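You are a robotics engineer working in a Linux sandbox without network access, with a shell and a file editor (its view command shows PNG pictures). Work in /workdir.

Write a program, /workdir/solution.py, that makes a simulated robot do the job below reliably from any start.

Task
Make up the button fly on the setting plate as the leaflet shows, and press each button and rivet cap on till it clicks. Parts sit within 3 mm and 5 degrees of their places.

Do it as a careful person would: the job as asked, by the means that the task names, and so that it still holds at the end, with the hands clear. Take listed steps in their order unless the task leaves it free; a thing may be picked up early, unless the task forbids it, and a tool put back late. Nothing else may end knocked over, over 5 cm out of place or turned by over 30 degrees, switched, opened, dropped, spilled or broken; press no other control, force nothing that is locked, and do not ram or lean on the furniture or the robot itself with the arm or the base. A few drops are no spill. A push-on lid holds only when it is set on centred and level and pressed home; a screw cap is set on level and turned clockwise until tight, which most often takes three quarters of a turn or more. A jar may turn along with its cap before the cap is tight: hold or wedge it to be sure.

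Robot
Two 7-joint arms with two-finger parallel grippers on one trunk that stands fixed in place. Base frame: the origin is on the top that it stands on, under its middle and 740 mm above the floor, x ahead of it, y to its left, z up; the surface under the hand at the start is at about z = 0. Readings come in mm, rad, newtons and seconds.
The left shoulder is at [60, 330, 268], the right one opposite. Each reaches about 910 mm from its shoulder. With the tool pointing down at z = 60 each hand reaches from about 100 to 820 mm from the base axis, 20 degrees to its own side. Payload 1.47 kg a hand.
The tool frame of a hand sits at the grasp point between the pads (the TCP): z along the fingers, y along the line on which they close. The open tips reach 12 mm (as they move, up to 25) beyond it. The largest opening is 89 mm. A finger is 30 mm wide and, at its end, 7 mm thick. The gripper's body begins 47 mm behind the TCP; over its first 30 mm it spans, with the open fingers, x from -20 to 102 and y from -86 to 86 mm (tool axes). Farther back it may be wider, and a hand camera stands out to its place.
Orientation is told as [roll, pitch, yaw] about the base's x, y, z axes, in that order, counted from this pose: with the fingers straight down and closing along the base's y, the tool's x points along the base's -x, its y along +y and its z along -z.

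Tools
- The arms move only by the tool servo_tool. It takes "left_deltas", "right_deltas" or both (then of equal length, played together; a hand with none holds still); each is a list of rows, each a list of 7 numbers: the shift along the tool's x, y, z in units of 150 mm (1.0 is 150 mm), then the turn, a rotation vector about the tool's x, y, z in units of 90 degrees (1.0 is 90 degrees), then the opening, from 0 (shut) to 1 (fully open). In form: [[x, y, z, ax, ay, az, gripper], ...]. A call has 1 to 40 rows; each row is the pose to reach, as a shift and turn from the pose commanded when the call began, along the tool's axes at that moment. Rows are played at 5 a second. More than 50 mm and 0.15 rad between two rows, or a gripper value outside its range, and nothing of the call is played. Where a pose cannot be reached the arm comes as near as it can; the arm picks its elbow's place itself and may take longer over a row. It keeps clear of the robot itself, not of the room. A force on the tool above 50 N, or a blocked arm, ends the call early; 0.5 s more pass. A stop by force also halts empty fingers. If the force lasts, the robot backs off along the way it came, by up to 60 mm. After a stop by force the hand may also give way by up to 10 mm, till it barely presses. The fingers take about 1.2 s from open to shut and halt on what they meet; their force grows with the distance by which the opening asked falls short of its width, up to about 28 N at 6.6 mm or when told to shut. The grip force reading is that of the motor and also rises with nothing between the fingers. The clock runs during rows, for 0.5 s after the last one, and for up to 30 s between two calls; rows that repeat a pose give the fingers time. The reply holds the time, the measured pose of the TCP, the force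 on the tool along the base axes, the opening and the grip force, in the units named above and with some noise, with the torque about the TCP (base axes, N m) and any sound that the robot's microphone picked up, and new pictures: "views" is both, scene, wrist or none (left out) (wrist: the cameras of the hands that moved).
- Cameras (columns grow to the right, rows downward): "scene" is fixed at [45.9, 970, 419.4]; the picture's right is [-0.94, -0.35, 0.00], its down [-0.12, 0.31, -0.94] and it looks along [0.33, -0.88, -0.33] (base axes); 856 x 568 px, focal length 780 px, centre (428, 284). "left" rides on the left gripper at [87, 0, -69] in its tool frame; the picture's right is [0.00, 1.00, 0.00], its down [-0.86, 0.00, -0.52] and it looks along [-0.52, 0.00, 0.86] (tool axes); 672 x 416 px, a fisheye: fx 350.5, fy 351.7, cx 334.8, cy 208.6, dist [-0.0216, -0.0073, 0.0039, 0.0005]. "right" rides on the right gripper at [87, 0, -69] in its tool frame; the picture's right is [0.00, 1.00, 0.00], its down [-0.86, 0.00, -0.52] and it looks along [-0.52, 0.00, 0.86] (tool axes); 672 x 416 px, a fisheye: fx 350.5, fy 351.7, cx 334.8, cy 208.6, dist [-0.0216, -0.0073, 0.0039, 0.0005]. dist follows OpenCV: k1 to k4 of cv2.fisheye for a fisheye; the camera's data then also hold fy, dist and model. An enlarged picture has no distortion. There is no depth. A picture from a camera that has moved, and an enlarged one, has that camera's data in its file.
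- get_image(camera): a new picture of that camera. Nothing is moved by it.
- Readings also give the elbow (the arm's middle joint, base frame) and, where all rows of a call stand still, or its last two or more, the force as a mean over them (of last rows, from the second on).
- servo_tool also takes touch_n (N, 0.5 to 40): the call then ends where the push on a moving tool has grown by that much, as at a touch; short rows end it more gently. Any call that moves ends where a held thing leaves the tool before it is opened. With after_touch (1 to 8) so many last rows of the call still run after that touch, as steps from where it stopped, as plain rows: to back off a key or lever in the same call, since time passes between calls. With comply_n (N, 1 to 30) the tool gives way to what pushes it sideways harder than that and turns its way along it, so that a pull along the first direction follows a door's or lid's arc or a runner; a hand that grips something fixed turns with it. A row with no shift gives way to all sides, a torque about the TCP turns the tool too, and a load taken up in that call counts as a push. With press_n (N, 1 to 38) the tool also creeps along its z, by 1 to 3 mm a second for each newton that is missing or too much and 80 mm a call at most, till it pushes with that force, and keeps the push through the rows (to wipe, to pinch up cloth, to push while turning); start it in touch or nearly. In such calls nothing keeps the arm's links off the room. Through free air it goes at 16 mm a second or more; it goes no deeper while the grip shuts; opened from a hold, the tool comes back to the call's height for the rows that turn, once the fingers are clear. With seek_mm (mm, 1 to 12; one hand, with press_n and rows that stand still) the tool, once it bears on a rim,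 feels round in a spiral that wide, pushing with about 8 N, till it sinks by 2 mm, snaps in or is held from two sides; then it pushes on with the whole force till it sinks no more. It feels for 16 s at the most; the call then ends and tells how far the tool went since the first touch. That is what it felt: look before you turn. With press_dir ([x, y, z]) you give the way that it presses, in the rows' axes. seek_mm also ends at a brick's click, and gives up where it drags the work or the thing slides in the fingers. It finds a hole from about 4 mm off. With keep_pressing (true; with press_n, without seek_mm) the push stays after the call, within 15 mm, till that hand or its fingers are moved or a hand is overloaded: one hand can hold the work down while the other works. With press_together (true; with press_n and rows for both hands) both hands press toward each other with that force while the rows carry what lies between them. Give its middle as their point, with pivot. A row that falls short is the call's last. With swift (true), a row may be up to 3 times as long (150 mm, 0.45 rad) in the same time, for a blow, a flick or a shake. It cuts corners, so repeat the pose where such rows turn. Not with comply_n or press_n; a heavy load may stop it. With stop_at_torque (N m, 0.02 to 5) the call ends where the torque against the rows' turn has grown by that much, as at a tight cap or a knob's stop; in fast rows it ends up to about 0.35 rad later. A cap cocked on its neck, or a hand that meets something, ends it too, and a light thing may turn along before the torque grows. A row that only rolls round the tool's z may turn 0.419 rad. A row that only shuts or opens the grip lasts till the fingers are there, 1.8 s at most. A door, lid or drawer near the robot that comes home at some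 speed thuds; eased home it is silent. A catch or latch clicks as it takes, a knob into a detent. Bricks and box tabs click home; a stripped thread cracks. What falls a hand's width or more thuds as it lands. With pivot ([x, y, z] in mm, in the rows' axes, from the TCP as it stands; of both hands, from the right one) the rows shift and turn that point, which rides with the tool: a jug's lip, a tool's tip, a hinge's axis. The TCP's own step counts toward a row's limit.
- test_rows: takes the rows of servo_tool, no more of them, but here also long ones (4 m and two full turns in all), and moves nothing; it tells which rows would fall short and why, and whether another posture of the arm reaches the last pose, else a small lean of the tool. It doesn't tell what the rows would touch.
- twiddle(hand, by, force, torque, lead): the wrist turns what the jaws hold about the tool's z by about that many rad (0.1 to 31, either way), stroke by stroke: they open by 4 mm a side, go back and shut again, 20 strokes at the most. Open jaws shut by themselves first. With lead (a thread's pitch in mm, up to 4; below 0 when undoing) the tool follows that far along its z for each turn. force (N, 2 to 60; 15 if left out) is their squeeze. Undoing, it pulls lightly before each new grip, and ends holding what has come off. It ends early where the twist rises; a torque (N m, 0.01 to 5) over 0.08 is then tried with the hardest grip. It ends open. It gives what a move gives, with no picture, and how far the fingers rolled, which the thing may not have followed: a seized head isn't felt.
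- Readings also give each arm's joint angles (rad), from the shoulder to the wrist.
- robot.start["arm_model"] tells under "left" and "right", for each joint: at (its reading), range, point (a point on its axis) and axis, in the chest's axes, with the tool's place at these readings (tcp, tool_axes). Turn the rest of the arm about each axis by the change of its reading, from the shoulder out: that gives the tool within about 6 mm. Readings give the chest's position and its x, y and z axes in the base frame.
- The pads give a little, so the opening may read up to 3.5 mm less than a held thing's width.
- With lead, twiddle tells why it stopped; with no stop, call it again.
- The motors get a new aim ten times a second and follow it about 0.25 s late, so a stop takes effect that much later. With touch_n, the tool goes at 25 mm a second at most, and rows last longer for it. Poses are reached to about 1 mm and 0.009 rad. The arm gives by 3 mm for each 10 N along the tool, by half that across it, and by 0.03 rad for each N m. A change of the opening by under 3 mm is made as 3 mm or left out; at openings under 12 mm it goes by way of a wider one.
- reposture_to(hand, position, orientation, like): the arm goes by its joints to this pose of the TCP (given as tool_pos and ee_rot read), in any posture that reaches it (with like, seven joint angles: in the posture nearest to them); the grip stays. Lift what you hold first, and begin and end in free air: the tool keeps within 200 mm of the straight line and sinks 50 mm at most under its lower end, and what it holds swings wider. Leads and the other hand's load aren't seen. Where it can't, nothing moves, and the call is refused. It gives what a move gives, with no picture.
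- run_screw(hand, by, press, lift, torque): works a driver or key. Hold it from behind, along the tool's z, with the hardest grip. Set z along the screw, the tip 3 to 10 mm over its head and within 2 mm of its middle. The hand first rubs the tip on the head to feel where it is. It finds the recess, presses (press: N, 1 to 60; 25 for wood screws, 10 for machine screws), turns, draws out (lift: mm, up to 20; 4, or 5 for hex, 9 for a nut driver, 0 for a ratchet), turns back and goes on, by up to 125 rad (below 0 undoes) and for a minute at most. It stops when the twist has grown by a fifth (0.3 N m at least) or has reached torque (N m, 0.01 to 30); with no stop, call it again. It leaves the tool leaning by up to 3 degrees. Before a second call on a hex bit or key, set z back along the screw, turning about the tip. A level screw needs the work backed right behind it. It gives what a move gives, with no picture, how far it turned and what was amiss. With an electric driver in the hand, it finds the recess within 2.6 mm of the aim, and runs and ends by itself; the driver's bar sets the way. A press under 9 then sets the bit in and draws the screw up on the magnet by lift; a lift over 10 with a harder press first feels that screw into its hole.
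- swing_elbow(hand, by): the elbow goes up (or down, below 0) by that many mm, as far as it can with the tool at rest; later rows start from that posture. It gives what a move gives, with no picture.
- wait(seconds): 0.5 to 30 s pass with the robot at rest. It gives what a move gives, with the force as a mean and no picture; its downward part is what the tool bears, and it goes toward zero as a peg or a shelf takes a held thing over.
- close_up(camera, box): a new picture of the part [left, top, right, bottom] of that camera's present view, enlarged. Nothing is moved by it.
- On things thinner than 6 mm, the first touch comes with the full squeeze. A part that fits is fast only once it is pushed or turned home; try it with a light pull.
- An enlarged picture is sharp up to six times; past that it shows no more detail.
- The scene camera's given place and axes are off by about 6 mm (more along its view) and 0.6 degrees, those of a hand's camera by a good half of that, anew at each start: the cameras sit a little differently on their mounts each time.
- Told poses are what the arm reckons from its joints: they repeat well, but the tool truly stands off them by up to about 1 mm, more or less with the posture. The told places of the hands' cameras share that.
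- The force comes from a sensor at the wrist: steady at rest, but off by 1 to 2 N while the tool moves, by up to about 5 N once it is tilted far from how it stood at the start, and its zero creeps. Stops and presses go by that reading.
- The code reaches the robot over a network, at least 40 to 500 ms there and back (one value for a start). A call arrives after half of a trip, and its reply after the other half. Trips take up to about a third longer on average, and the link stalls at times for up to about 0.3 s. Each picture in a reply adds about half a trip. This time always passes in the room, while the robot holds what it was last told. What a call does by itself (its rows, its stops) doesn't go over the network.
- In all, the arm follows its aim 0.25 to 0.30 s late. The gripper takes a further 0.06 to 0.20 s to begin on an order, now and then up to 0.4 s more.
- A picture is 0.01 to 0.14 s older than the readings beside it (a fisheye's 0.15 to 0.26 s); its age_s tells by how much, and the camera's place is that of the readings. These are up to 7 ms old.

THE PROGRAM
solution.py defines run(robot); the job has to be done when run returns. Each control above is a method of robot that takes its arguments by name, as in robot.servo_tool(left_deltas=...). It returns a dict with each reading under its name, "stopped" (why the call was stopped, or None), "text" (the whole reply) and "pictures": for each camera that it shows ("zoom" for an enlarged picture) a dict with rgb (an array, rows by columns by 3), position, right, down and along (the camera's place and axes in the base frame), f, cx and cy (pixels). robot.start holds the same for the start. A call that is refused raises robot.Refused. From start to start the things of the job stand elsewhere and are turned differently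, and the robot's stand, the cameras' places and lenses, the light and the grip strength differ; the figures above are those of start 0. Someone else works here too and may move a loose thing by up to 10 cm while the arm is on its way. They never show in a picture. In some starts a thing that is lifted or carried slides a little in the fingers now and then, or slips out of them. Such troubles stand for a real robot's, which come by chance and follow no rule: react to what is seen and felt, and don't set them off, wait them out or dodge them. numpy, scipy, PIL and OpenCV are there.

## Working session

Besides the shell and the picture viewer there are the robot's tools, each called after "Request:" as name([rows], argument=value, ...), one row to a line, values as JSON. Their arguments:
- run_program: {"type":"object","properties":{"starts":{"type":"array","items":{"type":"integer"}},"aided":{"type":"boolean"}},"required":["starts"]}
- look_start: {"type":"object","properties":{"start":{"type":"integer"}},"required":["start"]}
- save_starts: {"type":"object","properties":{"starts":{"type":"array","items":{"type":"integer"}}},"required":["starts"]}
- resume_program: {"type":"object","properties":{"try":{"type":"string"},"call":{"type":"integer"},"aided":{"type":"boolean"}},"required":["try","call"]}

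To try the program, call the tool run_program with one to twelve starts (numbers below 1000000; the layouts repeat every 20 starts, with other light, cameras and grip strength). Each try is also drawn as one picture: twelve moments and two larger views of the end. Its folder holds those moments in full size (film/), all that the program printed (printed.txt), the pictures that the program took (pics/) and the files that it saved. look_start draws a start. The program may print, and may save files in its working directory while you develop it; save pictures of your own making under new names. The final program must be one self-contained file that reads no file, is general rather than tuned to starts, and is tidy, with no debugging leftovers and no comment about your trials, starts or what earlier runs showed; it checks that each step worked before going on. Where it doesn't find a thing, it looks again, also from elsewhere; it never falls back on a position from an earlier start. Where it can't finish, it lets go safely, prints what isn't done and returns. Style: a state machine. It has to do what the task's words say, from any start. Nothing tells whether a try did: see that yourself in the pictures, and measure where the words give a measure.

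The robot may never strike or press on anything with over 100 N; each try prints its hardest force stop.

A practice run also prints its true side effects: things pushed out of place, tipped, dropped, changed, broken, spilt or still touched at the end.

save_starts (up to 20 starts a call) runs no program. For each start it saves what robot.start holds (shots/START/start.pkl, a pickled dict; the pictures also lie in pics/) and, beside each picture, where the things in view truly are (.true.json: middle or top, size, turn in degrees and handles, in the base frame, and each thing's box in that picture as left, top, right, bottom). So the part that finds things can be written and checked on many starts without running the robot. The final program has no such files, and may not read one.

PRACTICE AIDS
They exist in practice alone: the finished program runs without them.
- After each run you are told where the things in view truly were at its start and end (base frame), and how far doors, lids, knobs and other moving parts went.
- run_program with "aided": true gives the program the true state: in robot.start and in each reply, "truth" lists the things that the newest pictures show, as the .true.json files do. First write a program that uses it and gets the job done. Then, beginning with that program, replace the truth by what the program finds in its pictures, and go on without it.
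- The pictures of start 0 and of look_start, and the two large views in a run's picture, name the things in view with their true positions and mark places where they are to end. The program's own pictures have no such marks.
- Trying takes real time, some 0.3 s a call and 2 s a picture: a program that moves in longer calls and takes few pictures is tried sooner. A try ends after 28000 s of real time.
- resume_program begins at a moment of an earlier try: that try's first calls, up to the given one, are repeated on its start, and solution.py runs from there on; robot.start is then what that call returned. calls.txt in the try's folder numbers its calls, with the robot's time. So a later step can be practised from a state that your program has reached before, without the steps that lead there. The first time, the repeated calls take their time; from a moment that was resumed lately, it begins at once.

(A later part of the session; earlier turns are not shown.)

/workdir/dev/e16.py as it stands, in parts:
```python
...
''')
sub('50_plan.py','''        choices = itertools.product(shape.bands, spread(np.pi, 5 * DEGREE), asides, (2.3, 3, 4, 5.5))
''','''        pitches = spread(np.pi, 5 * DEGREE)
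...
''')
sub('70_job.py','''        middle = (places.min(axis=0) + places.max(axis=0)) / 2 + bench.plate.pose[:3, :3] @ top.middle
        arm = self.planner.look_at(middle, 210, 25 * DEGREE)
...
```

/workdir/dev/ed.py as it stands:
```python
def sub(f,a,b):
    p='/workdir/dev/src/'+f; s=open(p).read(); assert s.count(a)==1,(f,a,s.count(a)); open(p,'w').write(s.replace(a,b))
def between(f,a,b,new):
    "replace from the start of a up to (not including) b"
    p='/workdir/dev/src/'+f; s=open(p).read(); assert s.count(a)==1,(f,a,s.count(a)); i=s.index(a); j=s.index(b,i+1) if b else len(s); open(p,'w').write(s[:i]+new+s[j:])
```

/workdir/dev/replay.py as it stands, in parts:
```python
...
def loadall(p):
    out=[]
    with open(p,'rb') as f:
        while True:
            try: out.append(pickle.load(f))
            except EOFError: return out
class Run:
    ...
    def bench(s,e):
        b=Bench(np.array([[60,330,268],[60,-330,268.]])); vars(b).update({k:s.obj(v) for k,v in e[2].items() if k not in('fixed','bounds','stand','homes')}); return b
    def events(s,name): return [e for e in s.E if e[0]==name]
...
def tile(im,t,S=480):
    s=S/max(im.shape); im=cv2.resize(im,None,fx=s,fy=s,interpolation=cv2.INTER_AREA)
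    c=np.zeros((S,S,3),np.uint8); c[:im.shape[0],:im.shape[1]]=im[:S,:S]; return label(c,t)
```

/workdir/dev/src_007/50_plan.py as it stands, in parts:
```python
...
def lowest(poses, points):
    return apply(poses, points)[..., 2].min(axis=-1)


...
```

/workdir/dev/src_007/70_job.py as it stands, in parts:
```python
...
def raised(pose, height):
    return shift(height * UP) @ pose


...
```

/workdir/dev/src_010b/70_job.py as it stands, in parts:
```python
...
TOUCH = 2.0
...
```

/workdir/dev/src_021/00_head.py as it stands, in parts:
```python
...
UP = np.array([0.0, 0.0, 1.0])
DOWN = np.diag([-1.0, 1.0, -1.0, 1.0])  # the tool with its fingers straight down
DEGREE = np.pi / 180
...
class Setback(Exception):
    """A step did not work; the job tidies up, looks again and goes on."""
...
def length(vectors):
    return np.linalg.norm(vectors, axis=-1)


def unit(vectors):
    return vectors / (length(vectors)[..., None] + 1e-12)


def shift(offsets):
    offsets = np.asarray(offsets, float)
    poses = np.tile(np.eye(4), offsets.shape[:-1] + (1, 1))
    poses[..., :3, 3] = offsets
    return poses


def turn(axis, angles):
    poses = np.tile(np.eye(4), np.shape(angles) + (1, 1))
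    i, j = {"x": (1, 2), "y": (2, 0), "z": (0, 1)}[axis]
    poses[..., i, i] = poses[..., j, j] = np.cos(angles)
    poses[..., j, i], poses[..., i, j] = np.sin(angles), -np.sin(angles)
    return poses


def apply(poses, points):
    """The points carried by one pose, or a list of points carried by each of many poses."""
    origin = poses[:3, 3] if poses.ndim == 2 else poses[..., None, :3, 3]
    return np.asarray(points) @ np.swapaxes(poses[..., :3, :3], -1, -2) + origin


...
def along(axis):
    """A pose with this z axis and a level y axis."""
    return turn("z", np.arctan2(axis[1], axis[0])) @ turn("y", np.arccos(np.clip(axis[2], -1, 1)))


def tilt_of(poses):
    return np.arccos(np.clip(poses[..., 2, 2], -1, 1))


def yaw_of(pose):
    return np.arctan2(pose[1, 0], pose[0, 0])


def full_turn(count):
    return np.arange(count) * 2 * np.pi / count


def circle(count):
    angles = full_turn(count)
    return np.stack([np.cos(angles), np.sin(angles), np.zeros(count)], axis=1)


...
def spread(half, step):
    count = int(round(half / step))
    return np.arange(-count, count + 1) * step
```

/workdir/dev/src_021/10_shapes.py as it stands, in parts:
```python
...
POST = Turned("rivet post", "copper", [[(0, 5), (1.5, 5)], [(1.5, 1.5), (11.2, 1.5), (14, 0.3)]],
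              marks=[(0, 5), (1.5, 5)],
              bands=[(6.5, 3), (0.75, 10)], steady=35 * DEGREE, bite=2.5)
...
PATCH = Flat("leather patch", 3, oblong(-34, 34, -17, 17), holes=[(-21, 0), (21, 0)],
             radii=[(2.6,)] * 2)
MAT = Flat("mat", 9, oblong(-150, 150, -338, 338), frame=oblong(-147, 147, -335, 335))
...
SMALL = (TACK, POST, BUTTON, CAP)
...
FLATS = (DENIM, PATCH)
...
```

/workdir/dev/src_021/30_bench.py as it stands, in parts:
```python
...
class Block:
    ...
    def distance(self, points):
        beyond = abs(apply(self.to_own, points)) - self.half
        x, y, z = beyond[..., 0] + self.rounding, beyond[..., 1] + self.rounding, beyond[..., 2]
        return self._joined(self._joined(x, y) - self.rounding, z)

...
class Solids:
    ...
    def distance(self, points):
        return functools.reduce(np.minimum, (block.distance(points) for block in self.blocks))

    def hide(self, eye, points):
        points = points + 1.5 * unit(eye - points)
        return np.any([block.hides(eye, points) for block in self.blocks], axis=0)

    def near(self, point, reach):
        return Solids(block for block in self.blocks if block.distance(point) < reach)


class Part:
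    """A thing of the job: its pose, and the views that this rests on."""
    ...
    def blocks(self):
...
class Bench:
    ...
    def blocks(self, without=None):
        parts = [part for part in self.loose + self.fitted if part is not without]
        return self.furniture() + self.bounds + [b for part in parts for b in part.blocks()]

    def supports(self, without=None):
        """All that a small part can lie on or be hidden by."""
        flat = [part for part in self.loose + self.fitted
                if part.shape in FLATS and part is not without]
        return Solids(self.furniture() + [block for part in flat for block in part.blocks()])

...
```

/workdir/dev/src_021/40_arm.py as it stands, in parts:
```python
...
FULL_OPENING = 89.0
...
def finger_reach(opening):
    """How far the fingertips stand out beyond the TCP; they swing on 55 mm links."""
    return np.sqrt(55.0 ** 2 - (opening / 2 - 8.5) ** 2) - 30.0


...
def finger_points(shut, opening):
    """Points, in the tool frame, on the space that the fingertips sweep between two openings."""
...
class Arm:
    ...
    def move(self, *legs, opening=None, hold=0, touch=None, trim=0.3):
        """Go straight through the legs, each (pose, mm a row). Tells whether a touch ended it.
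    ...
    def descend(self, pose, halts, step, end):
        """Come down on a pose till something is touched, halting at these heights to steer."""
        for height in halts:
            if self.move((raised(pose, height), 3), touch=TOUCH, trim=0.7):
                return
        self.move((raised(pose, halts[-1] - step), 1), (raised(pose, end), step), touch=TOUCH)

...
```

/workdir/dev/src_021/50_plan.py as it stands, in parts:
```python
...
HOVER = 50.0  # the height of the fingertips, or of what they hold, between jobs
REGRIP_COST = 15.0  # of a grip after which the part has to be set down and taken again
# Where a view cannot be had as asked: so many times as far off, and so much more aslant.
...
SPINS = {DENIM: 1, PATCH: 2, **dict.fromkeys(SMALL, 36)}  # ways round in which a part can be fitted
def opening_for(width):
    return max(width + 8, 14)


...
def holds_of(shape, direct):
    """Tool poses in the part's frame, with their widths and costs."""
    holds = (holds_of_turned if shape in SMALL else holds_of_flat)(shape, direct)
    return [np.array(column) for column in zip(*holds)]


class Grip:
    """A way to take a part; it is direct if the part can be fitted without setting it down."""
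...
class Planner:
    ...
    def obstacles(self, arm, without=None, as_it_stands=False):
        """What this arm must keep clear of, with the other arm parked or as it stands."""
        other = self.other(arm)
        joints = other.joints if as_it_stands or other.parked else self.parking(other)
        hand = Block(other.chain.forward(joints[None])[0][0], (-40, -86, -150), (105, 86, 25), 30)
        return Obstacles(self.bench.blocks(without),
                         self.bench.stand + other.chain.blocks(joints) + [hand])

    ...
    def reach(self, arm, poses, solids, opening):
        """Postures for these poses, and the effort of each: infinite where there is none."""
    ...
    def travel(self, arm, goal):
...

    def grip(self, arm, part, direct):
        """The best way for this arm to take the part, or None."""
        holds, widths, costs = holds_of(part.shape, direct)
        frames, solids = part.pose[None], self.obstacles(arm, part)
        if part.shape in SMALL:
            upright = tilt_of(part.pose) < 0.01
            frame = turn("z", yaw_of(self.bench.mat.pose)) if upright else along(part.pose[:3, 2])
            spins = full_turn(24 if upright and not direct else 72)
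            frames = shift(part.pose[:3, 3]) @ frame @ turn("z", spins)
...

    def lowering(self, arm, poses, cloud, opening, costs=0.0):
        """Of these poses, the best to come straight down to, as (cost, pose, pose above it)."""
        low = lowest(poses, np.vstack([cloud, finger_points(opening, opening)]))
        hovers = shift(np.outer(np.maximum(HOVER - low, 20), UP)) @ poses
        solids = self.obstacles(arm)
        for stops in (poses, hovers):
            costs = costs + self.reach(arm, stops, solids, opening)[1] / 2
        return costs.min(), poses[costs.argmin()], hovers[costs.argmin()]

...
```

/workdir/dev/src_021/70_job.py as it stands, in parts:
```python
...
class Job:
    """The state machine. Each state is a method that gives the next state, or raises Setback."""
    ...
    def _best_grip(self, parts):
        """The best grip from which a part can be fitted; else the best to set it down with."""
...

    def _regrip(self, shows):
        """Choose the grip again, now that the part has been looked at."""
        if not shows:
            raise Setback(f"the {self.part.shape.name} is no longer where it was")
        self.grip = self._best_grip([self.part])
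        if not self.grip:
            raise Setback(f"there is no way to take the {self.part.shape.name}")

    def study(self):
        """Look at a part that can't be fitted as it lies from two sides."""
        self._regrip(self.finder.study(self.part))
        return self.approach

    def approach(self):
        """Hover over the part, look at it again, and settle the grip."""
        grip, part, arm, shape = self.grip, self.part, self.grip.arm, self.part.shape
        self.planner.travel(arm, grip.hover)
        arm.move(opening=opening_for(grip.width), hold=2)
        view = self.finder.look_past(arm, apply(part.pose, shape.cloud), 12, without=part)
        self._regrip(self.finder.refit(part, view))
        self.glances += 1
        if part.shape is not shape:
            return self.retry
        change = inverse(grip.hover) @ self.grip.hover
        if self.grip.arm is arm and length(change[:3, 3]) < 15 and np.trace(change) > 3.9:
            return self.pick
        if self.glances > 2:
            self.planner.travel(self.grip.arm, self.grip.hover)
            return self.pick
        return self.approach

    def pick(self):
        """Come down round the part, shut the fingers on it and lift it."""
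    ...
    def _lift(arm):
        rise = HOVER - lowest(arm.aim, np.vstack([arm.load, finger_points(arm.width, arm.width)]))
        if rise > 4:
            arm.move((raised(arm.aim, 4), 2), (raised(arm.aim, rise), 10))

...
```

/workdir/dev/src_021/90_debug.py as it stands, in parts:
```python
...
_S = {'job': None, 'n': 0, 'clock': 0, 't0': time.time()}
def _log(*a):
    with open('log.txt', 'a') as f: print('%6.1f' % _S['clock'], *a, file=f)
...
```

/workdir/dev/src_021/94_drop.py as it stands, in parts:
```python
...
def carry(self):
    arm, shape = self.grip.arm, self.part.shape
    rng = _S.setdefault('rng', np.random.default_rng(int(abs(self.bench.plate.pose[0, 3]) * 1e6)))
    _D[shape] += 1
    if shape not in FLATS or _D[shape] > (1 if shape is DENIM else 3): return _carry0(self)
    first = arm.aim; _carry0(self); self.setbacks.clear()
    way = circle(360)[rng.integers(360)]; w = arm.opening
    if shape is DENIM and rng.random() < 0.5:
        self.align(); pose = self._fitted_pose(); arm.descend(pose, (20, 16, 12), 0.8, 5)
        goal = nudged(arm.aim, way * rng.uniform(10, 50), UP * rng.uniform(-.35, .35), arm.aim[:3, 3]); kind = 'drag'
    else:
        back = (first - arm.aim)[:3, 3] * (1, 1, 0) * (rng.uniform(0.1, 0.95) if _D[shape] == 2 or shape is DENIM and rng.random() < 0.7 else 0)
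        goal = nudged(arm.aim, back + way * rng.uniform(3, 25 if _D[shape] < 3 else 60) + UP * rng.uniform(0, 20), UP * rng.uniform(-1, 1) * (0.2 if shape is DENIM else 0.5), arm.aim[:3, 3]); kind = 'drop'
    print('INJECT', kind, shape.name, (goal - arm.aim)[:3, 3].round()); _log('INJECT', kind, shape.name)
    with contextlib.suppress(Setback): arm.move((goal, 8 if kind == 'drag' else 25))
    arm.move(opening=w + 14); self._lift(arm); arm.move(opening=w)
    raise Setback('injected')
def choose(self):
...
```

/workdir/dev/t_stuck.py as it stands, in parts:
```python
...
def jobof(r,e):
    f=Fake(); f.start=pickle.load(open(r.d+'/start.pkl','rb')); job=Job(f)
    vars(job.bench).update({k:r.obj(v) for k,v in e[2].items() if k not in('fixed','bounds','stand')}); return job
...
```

```bash
cd /workdir/dev; python - <<'E'
from ed import *
between('50_plan.py','''    def grip(self, arm, part, direct):''','''    def lowering(self''','''    def _holds(self, arm, part, direct):
        """Tool poses round the part that leave room for the fingers, with widths and costs."""
        holds, widths, costs = holds_of(part.shape, direct)
        frames, solids = part.pose[None], self.obstacles(arm, part)
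        if part.shape in SMALL:
            upright = tilt_of(part.pose) < 0.01
            frame = turn("z", yaw_of(self.bench.mat.pose)) if upright else along(part.pose[:3, 2])
            spins = full_turn(24 if upright and not direct else 72)
            frames = shift(part.pose[:3, 3]) @ frame @ turn("z", spins)
        else:  # with this hold it must be possible to put it back
            homes = self.bench.homes[part.shape] @ turn("z", full_turn(SPINS[part.shape]))
            costs = costs + np.min([self.reach(arm, home @ holds, solids, FULL_OPENING)[1]
                                    for home in homes], axis=0) / 10
        poses, widths = (frames[:, None] @ holds).reshape(-1, 4, 4), np.tile(widths, len(frames))
        lean, roll = tilt_of(poses @ DOWN), abs(poses[:, 2, 1])
        steep = (lean < (25 if direct else 50) * DEGREE) & (roll < 0.35)
        nearby, gaps = solids.near(part.middle, part.shape.radius + 45), np.zeros(len(poses))
        for width in np.unique(widths):
            fingers = finger_points(width, opening_for(width))
            fingers = np.vstack([fingers, fingers[::3] - 14 * UP])
            for chunk in np.array_split(np.flatnonzero(steep & (widths == width)), 40):
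                gaps[chunk] = nearby.distance(apply(poses[chunk], fingers)).min(axis=1)
        costs = np.tile(costs, len(frames)) + 2 * lean + 8 * roll + np.maximum(0, 2.2 - gaps) ** 2
        keep = (gaps > 0.4) & np.isfinite(costs)
        return poses[keep], widths[keep], costs[keep]

    def _staleness(self, poses):
        """A cost for each of these tool poses that is like one tried before."""
        costs = np.zeros(len(poses))
        for old in self.tried:
            _, apart_y, apart_z, apart = length((poses - old)[:, :3].transpose(2, 0, 1))
            costs += (apart < 20) * (3 * (apart_y < 0.45) + 4 * (apart_z < 0.12))
        return costs

    def grip(self, arm, part, direct):
        """The best way for this arm to take the part, or None."""
        poses, widths, costs = self._holds(arm, part, direct)
        if not len(poses):
            return None
        costs += self._staleness(poses)
        order = np.argsort(costs)  # go on with the best of all, and the best of each orientation
        _, firsts = np.unique(np.rint(100 * poses[order, :3, :3].reshape(-1, 9)).astype(int),
                              axis=0, return_index=True)
        keep = np.union1d(order[:300], order[firsts])
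        poses, widths, costs = poses[keep], widths[keep], costs[keep]
        rises = HOVER - lowest(poses, finger_points(17, 17)[::6])
        backs = np.maximum(25, rises / -poses[:, 2, 2]) + 45 * (part.shape in FLATS)
        hovers, solids = poses @ shift(np.outer(-backs, UP)), self.obstacles(arm, part)
        for stops in (poses, hovers):
            costs += self.reach(arm, stops, solids, opening_for(widths.max()))[1] / 2
        eyes, cloud = (hovers @ arm.mount)[:, None, :3, 3], apply(part.pose, part.shape.cloud)
        costs += 1.5 * self.bench.supports(part).hide(eyes, cloud).mean(axis=1) ** 0.5
        k = costs.argmin()
        best = Grip(arm, part, poses[k], hovers[k], widths[k], costs[k])
        return best if np.isfinite(best.cost) else None

    def shove(self, part):
        """How the shut fingertips can slide a hemmed-in part toward open ground: the arm, the
        pose above the place where they begin, the pose there, and the stroke."""
        solids = Solids(self.bench.blocks(part)).near(part.middle, 250)
        cloud, tips = apply(part.pose, part.shape.cloud) - part.middle, finger_points(0, 0)
        headings, skews, leans, asides, lengths = (a.ravel() for a in np.meshgrid(
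            yaw_of(self.bench.mat.pose) + full_turn(8), full_turn(24), spread(0.15, 0.15),
            spread(9, 3), (15, 45)))
        frames = turn("z", headings)
        ahead, side = frames[:, :3, 0], frames[:, :3, 1]
        poses, strokes = frames @ turn("x", leans) @ turn("z", skews) @ DOWN, (ahead.T * lengths).T
        leads = (apply(poses, tips) * ahead[:, None]).sum(axis=2).max(axis=1)
        behind = leads - (cloud @ ahead.T).min(axis=0) + 2.5
        asides = asides - (poses[:, :3, 2] * side).sum(axis=1) * finger_reach(0)
        rises = cloud[:, 2].min() + 1.5 - lowest(poses, tips)
        poses = shift(part.middle + (side.T * asides - ahead.T * behind).T
                      + np.outer(rises, UP)) @ poses
        gaps = np.min([solids.distance(apply(shift(share * strokes) @ poses, tips[::2])).min(axis=1)
                       for share in np.linspace(0, 1, 4)], axis=0)
        track = part.middle + np.linspace(0.4, 1, 6)[:, None, None] * strokes
        clear = (solids.distance(track[..., None, :] + 0.5 * cloud[::5]) > 0).all(axis=(0, 2))
        keep = (gaps > 1) & clear
        if not keep.any():
            raise Setback(f"there is no way to take the {part.shape.name} or to slide it")
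        beyond = part.middle + np.array([20, 45, 100, 200])[:, None, None] * ahead[keep]
        walls = (solids.distance(beyond[..., None, :] + 22 * circle(16)) < 0).mean(axis=(0, 2))
        poses, strokes = poses[keep], strokes[keep]
        costs = 30 * walls + (0.4 * abs(asides) + 10 * abs(leans) - 0.1 * lengths)[keep]
        hovers, options = shift(np.outer(HOVER - lowest(poses, tips), UP)) @ poses, []
        for arm in self.arms:
            totals = costs + self._staleness(poses) / 3
            for stops in (hovers, poses, shift(strokes) @ poses):
                totals += self.reach(arm, stops, self.obstacles(arm, part), 0)[1] / 3
            options.append((totals.min(), totals.argmin(), arm))
        cost, k, arm = min(options, key=lambda option: option[0])
        if not np.isfinite(cost):
            raise Setback(f"no hand reaches the {part.shape.name}")
        return arm, hovers[k], poses[k], strokes[k]

''')
between('70_job.py','''    def _regrip(self, shows):''','''    def approach(self):''','''    def _regrip(self, shows):
        """Choose the grip again, now that the part has been looked at."""
        if not shows:
            raise Setback(f"the {self.part.shape.name} is no longer where it was")
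        self.grip = self._best_grip([self.part])
        if not self.grip and self.part.shape in FLATS:
            raise Setback(f"there is no way to take the {self.part.shape.name}")

    def study(self):
        """Look at a part that can't be fitted as it lies from two sides."""
        self._regrip(self.finder.study(self.part))
        return self.approach if self.grip else self.shove

    def shove(self):
        """Slide a part that the fingers can't get round toward open ground, and find it again."""
        arm, hover, pose, stroke = self.planner.shove(self.part)
        self.planner.tried.append(pose)
        arm.move(opening=0)
        self.planner.travel(arm, hover)
        arm.descend(pose, (22, 14), 0.6, -3)
        if (arm.pose - pose)[2, 3] > 2:
            raise Setback(f"the fingers met something beside the {self.part.shape.name}")
        skimming = raised(arm.pose, 1.2)
        arm.move((skimming, 1), hold=2)
        arm.move((shift(stroke) @ skimming, 2), touch=2 * TOUCH)
        arm.move((shift(-2 * unit(stroke)) @ arm.aim, 2))
        self._lift(arm)
        self.bench.loose.remove(self.part)
        self.last_seen = self.part.middle + stroke
        return self.retry

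''')
sub('70_job.py','''        if part.shape is not shape:
            return self.retry
''','''        if part.shape is not shape or not self.grip:
            return self.retry
''')
E
cat > t_gut.py <<'E'
exec(open('/workdir/dev/t_stuck.py').read().split("if __name__")[0])
R=Run('017_start86'); e=[e for e in R.events('_best_grip') if e[1][0][0][1]=='rivet post'][0]
job=jobof(R,e); b=job.bench; b.loose=[p for p in b.loose if p.shape is not POST]; job.seat=job.seats[5]
L=b.leaflet.pose
for x in (467,474,483):
  for yaw in (0,20,45,90,135,180):
    pose=turn('z',yaw*DEGREE)@turn('y',110.6*DEGREE)@shift(-POST.middle); pose=shift((x,14,-lowest(pose,POST.cloud)))@pose
    part=Part(POST,pose); t=time.time(); g=job._best_grip([part]); t1=time.time()
    if g: s='%s w%2d l%2.0f c%2.0f'%(g.arm.side[0],g.width,tilt_of(g.pose@DOWN)/DEGREE,g.cost)
    else:
        try: a,h,p,st=job.planner.shove(part); s='shove %s %s yaw %.0f lean %.0f %s'%(a.side,apply(p,finger_reach(0)*UP),yaw_of(p@DOWN)/DEGREE,tilt_of(p@DOWN)/DEGREE,st)
        except Setback as e: s=str(e)
    print(x,yaw,s,'%.1fs %.1fs'%(t1-t,time.time()-t1),flush=True)
E
timeout 560 python t_gut.py
```

```text
467 0 shove left [466.99  37.8    1.5 ] yaw 75 lean 0 [  0.01 -45.     0.  ] 1.6s 3.6s
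467 20 shove left [466.99  35.74   1.5 ] yaw 75 lean 0 [  0.01 -45.     0.  ] 1.0s 3.5s
467 45 shove left [466.99  37.66   1.5 ] yaw 75 lean 0 [  0.01 -45.     0.  ] 1.0s 3.4s
467 90 shove left [466.99  39.46   1.5 ] yaw 75 lean 0 [  0.01 -45.     0.  ] 1.0s 3.5s
467 135 shove left [466.99  37.66   1.5 ] yaw 75 lean 0 [  0.01 -45.     0.  ] 1.0s 3.4s
467 180 r w10 l46 c47 1.1s 0.0s
474 0 r w10 l19 c47 0.8s 0.0s
474 20 shove left [473.99  35.93   1.5 ] yaw 60 lean 0 [  0.01 -45.     0.  ] 0.6s 3.5s
474 45 shove left [473.99  37.85   1.5 ] yaw 60 lean 0 [  0.01 -45.     0.  ] 0.6s 3.8s
474 90 shove left [473.99  39.65   1.5 ] yaw 60 lean 0 [  0.01 -45.     0.  ] 0.7s 3.7s
474 135 shove left [473.99  37.85   1.5 ] yaw 60 lean 0 [  0.01 -45.     0.  ] 0.7s 3.5s
474 180 r w10 l46 c48 0.7s 0.0s
483 0 r w10 l44 c54 0.7s 0.0s
483 20 r w10 l49 c59 0.7s 0.0s
483 45 shove right [479.99  37.85   1.5 ] yaw -120 lean 0 [  0.01 -45.     0.  ] 0.6s 3.5s
483 90 shove right [479.99  39.65   1.5 ] yaw -120 lean 0 [  0.01 -45.     0.  ] 0.6s 3.5s
483 135 shove right [479.99  37.85   1.5 ] yaw -120 lean 0 [  0.01 -45.     0.  ] 0.6s 3.5s
483 180 shove right [479.99  37.99   1.5 ] yaw -120 lean 0 [  0.01 -45.     0.  ] 0.7s 3.5s
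```

```bash
cd /workdir/dev; python - <<'E'
from ed import *
between('50_plan.py','''    def shove(self, part):''','''    def lowering(self''','''    def _shoves(self, part, stroke, solids):
        """The poses, with their costs, from which the shut fingertips can make this stroke."""
        cloud, tips = apply(part.pose, part.shape.cloud) - part.middle, finger_points(0, 0)
        asides, leans, skews = (a.ravel() for a in
                                np.meshgrid(spread(9, 1.5), spread(0.15, 0.15), full_turn(24)))
        poses = (shift(np.outer(asides, (0, 1, 0))) @ turn("x", leans) @ turn("z", skews) @ DOWN
                 @ shift(-finger_reach(0) * UP))
        behind = apply(poses, tips)[..., 0].max(axis=1) - (cloud @ unit(stroke)).min() + 2.5
        rises = cloud[:, 2].min() + SKIM - lowest(poses, tips)
        poses = (shift(part.middle) @ turn("z", np.arctan2(stroke[1], stroke[0]))
                 @ shift(np.stack([-behind, 0 * behind, rises], axis=1)) @ poses)
        swept = np.concatenate([apply(poses, tips) + k / 3 * stroke for k in range(4)], axis=1)
        free = solids.distance(swept).min(axis=1) > 0.8
        costs = 0.4 * abs(asides) + 10 * abs(leans) + 8 * abs(np.sin(2 * skews))
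        costs += 2 * abs(np.cos(skews)) + self._staleness(poses) / 3
        return poses[free], costs[free]

    def shove(self, part):
        """How to slide a hemmed-in part toward open ground: the arm, the pose above the place
        where it begins, the pose there, and the stroke."""
        solids, options = Solids(self.bench.blocks(part)).near(part.middle, 250), []
        core = (apply(part.pose, part.shape.cloud) + part.middle) / 2
        for way, far in itertools.product(circle(8) @ self.bench.mat.pose[:3, :3].T, (15, 45)):
            poses, costs = self._shoves(part, far * way, solids)
            track = core[:, None] + np.outer(np.arange(6, far, 3), way)
            if not len(poses) or solids.distance(track).min() < 0:
                continue
            ground = part.middle + 22 * circle(16)[:, None] + np.outer((20, 45, 100, 200), way)
            costs += 30 * np.mean(solids.distance(ground) < 0) - far / 10
            for arm in self.arms:
                totals = costs + self.reach(arm, shift(far * way) @ poses, self.obstacles(arm), 0)[1]
                cost, pose, hover = self.lowering(arm, poses, arm.load, 0, totals)
                options += [(cost, arm, hover, pose, far * way)] if np.isfinite(cost) else []
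        if not options:
            raise Setback(f"there is no way to take the {part.shape.name} or to slide it")
        return min(options, key=lambda option: option[0])[1:]

''')
sub('50_plan.py','''REGRIP_COST = 15.0''','''SKIM = 1.2  # their height over the ground when they slide a part along
REGRIP_COST = 15.0''')
sub('70_job.py','raised(arm.pose, 1.2)','raised(arm.pose, SKIM)')
E
cat > src/95_gutter.py <<'E'

# dev only: drop small parts in tight places, to practise the recovery
_D = collections.Counter(); _carry0 = Job.carry; _seats0 = leaflet_seats
def leaflet_seats():
    s = _seats0(); return [s[5], s[6], s[0], s[1]]
def carry(self):
    arm, shape, b = self.grip.arm, self.part.shape, self.bench
    rng = _S.setdefault('rng', np.random.default_rng(int(abs(b.plate.pose[0, 3]) * 1e6)))
    _D[self.seat] += 1
    if _D[self.seat] > 1: return _carry0(self)
    k = self.seats.index(self.seat)
    for _ in range(30):
        if k != 1:
            foot = apply(b.leaflet.pose, (0, rng.uniform(-200, 100), 0)); edge = apply(b.mat.pose, MAT.high)[0]
            spot = np.array([foot[0] - min((foot[0] - edge) / 2, 18), foot[1], rng.uniform(24, 34)])
        elif rng.random() < 0.5: spot = apply(b.homes[PATCH], (rng.uniform(-30, 30), rng.choice([-32, 32]), 12))
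        else: spot = apply(b.plate.pose, (rng.uniform(-100, 30), 43, 14))
        poses = shift(spot) @ turn('z', full_turn(24)) @ DOWN @ turn('y', rng.uniform(50, 62) * DEGREE) @ shift(-apply(self.in_hand, shape.middle))
        gaps = Solids(b.blocks()).distance(apply(poses, finger_points(3, 16))).min(axis=1)
        cost, pose, hover = self.planner.lowering(arm, poses, arm.load, 16, 5 * rng.random(24) + np.where(gaps > 3, 0, np.inf))
        if np.isfinite(cost): break
    else: return _carry0(self)
    print('INJECT', shape.name, spot.round()); _log('INJECT', shape.name)
    self.planner.travel(arm, hover); arm.move((pose, 5)); arm.move(opening=16); self._lift(arm); self.last_seen = spot
    raise Setback('injected')
Job.carry = carry
E
./build.sh 90_debug.py 95_gutter.py; timeout 560 python t_gut.py; python - <<'E'
exec(open('/workdir/dev/replay.py').read())
for d in sorted(glob.glob('/workdir/runs/01[67]_*')):
    E=loadall(d+'/events.pkl'); b=E[-1][2]; print(int(d.split('start')[1])%20,'%.0f'%(b['leaflet'][2][0,3]-b['mat'][2][0,3]-150),end='; ')
E
```

```text
2264 /workdir/solution.py
467 0 shove left [466.99  36.5    1.2 ] yaw 90 lean 0 [  0.01 -45.     0.  ] 1.7s 8.2s
467 20 shove left [466.99  34.44   1.2 ] yaw 90 lean 0 [  0.01 -45.     0.  ] 1.1s 9.2s
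467 45 shove left [466.99  36.36   1.2 ] yaw 90 lean 0 [  0.01 -45.     0.  ] 1.0s 8.8s
467 90 shove left [466.99  38.16   1.2 ] yaw 90 lean 0 [  0.01 -45.     0.  ] 1.1s 8.4s
467 135 shove left [466.99  36.36   1.2 ] yaw 90 lean 0 [  0.01 -45.     0.  ] 1.0s 8.5s
467 180 r w10 l46 c47 1.2s 0.0s
474 0 r w10 l19 c47 0.8s 0.0s
474 20 shove left [473.99  34.44   1.2 ] yaw 90 lean 0 [  0.01 -45.     0.  ] 0.7s 8.4s
474 45 shove left [473.99  36.36   1.2 ] yaw 90 lean 0 [  0.01 -45.     0.  ] 0.7s 8.1s
474 90 shove left [473.99  38.16   1.2 ] yaw 90 lean 0 [  0.01 -45.     0.  ] 0.7s 7.9s
474 135 shove left [473.99  36.36   1.2 ] yaw 90 lean 0 [  0.01 -45.     0.  ] 0.7s 7.7s
474 180 r w10 l46 c48 0.7s 0.0s
483 0 r w10 l44 c54 0.7s 0.0s
483 20 r w10 l49 c59 0.7s 0.0s
483 45 shove right [481.49  36.36   2.25] yaw 90 lean 9 [  0.01 -45.     0.  ] 0.6s 7.7s
483 90 shove right [481.49  38.16   2.25] yaw 90 lean 9 [  0.01 -45.     0.  ] 0.6s 8.0s
483 135 shove right [481.49  36.36   2.25] yaw 90 lean 9 [  0.01 -45.     0.  ] 0.6s 8.0s
483 180 shove right [481.49  36.5    2.25] yaw 90 lean 9 [  0.01 -45.     0.  ] 0.6s 7.8s
0 29; 1 26; 2 23; 3 18; 4 22; 5 25; 6 31; 7 31; 8 29; 9 39; 10 33; 11 22; 0 29; 0 27; 4 21; 6 33; 12 31; 13 31; 14 20; 15 33; 16 25; 17 29; 18 35; 19 27; 
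```

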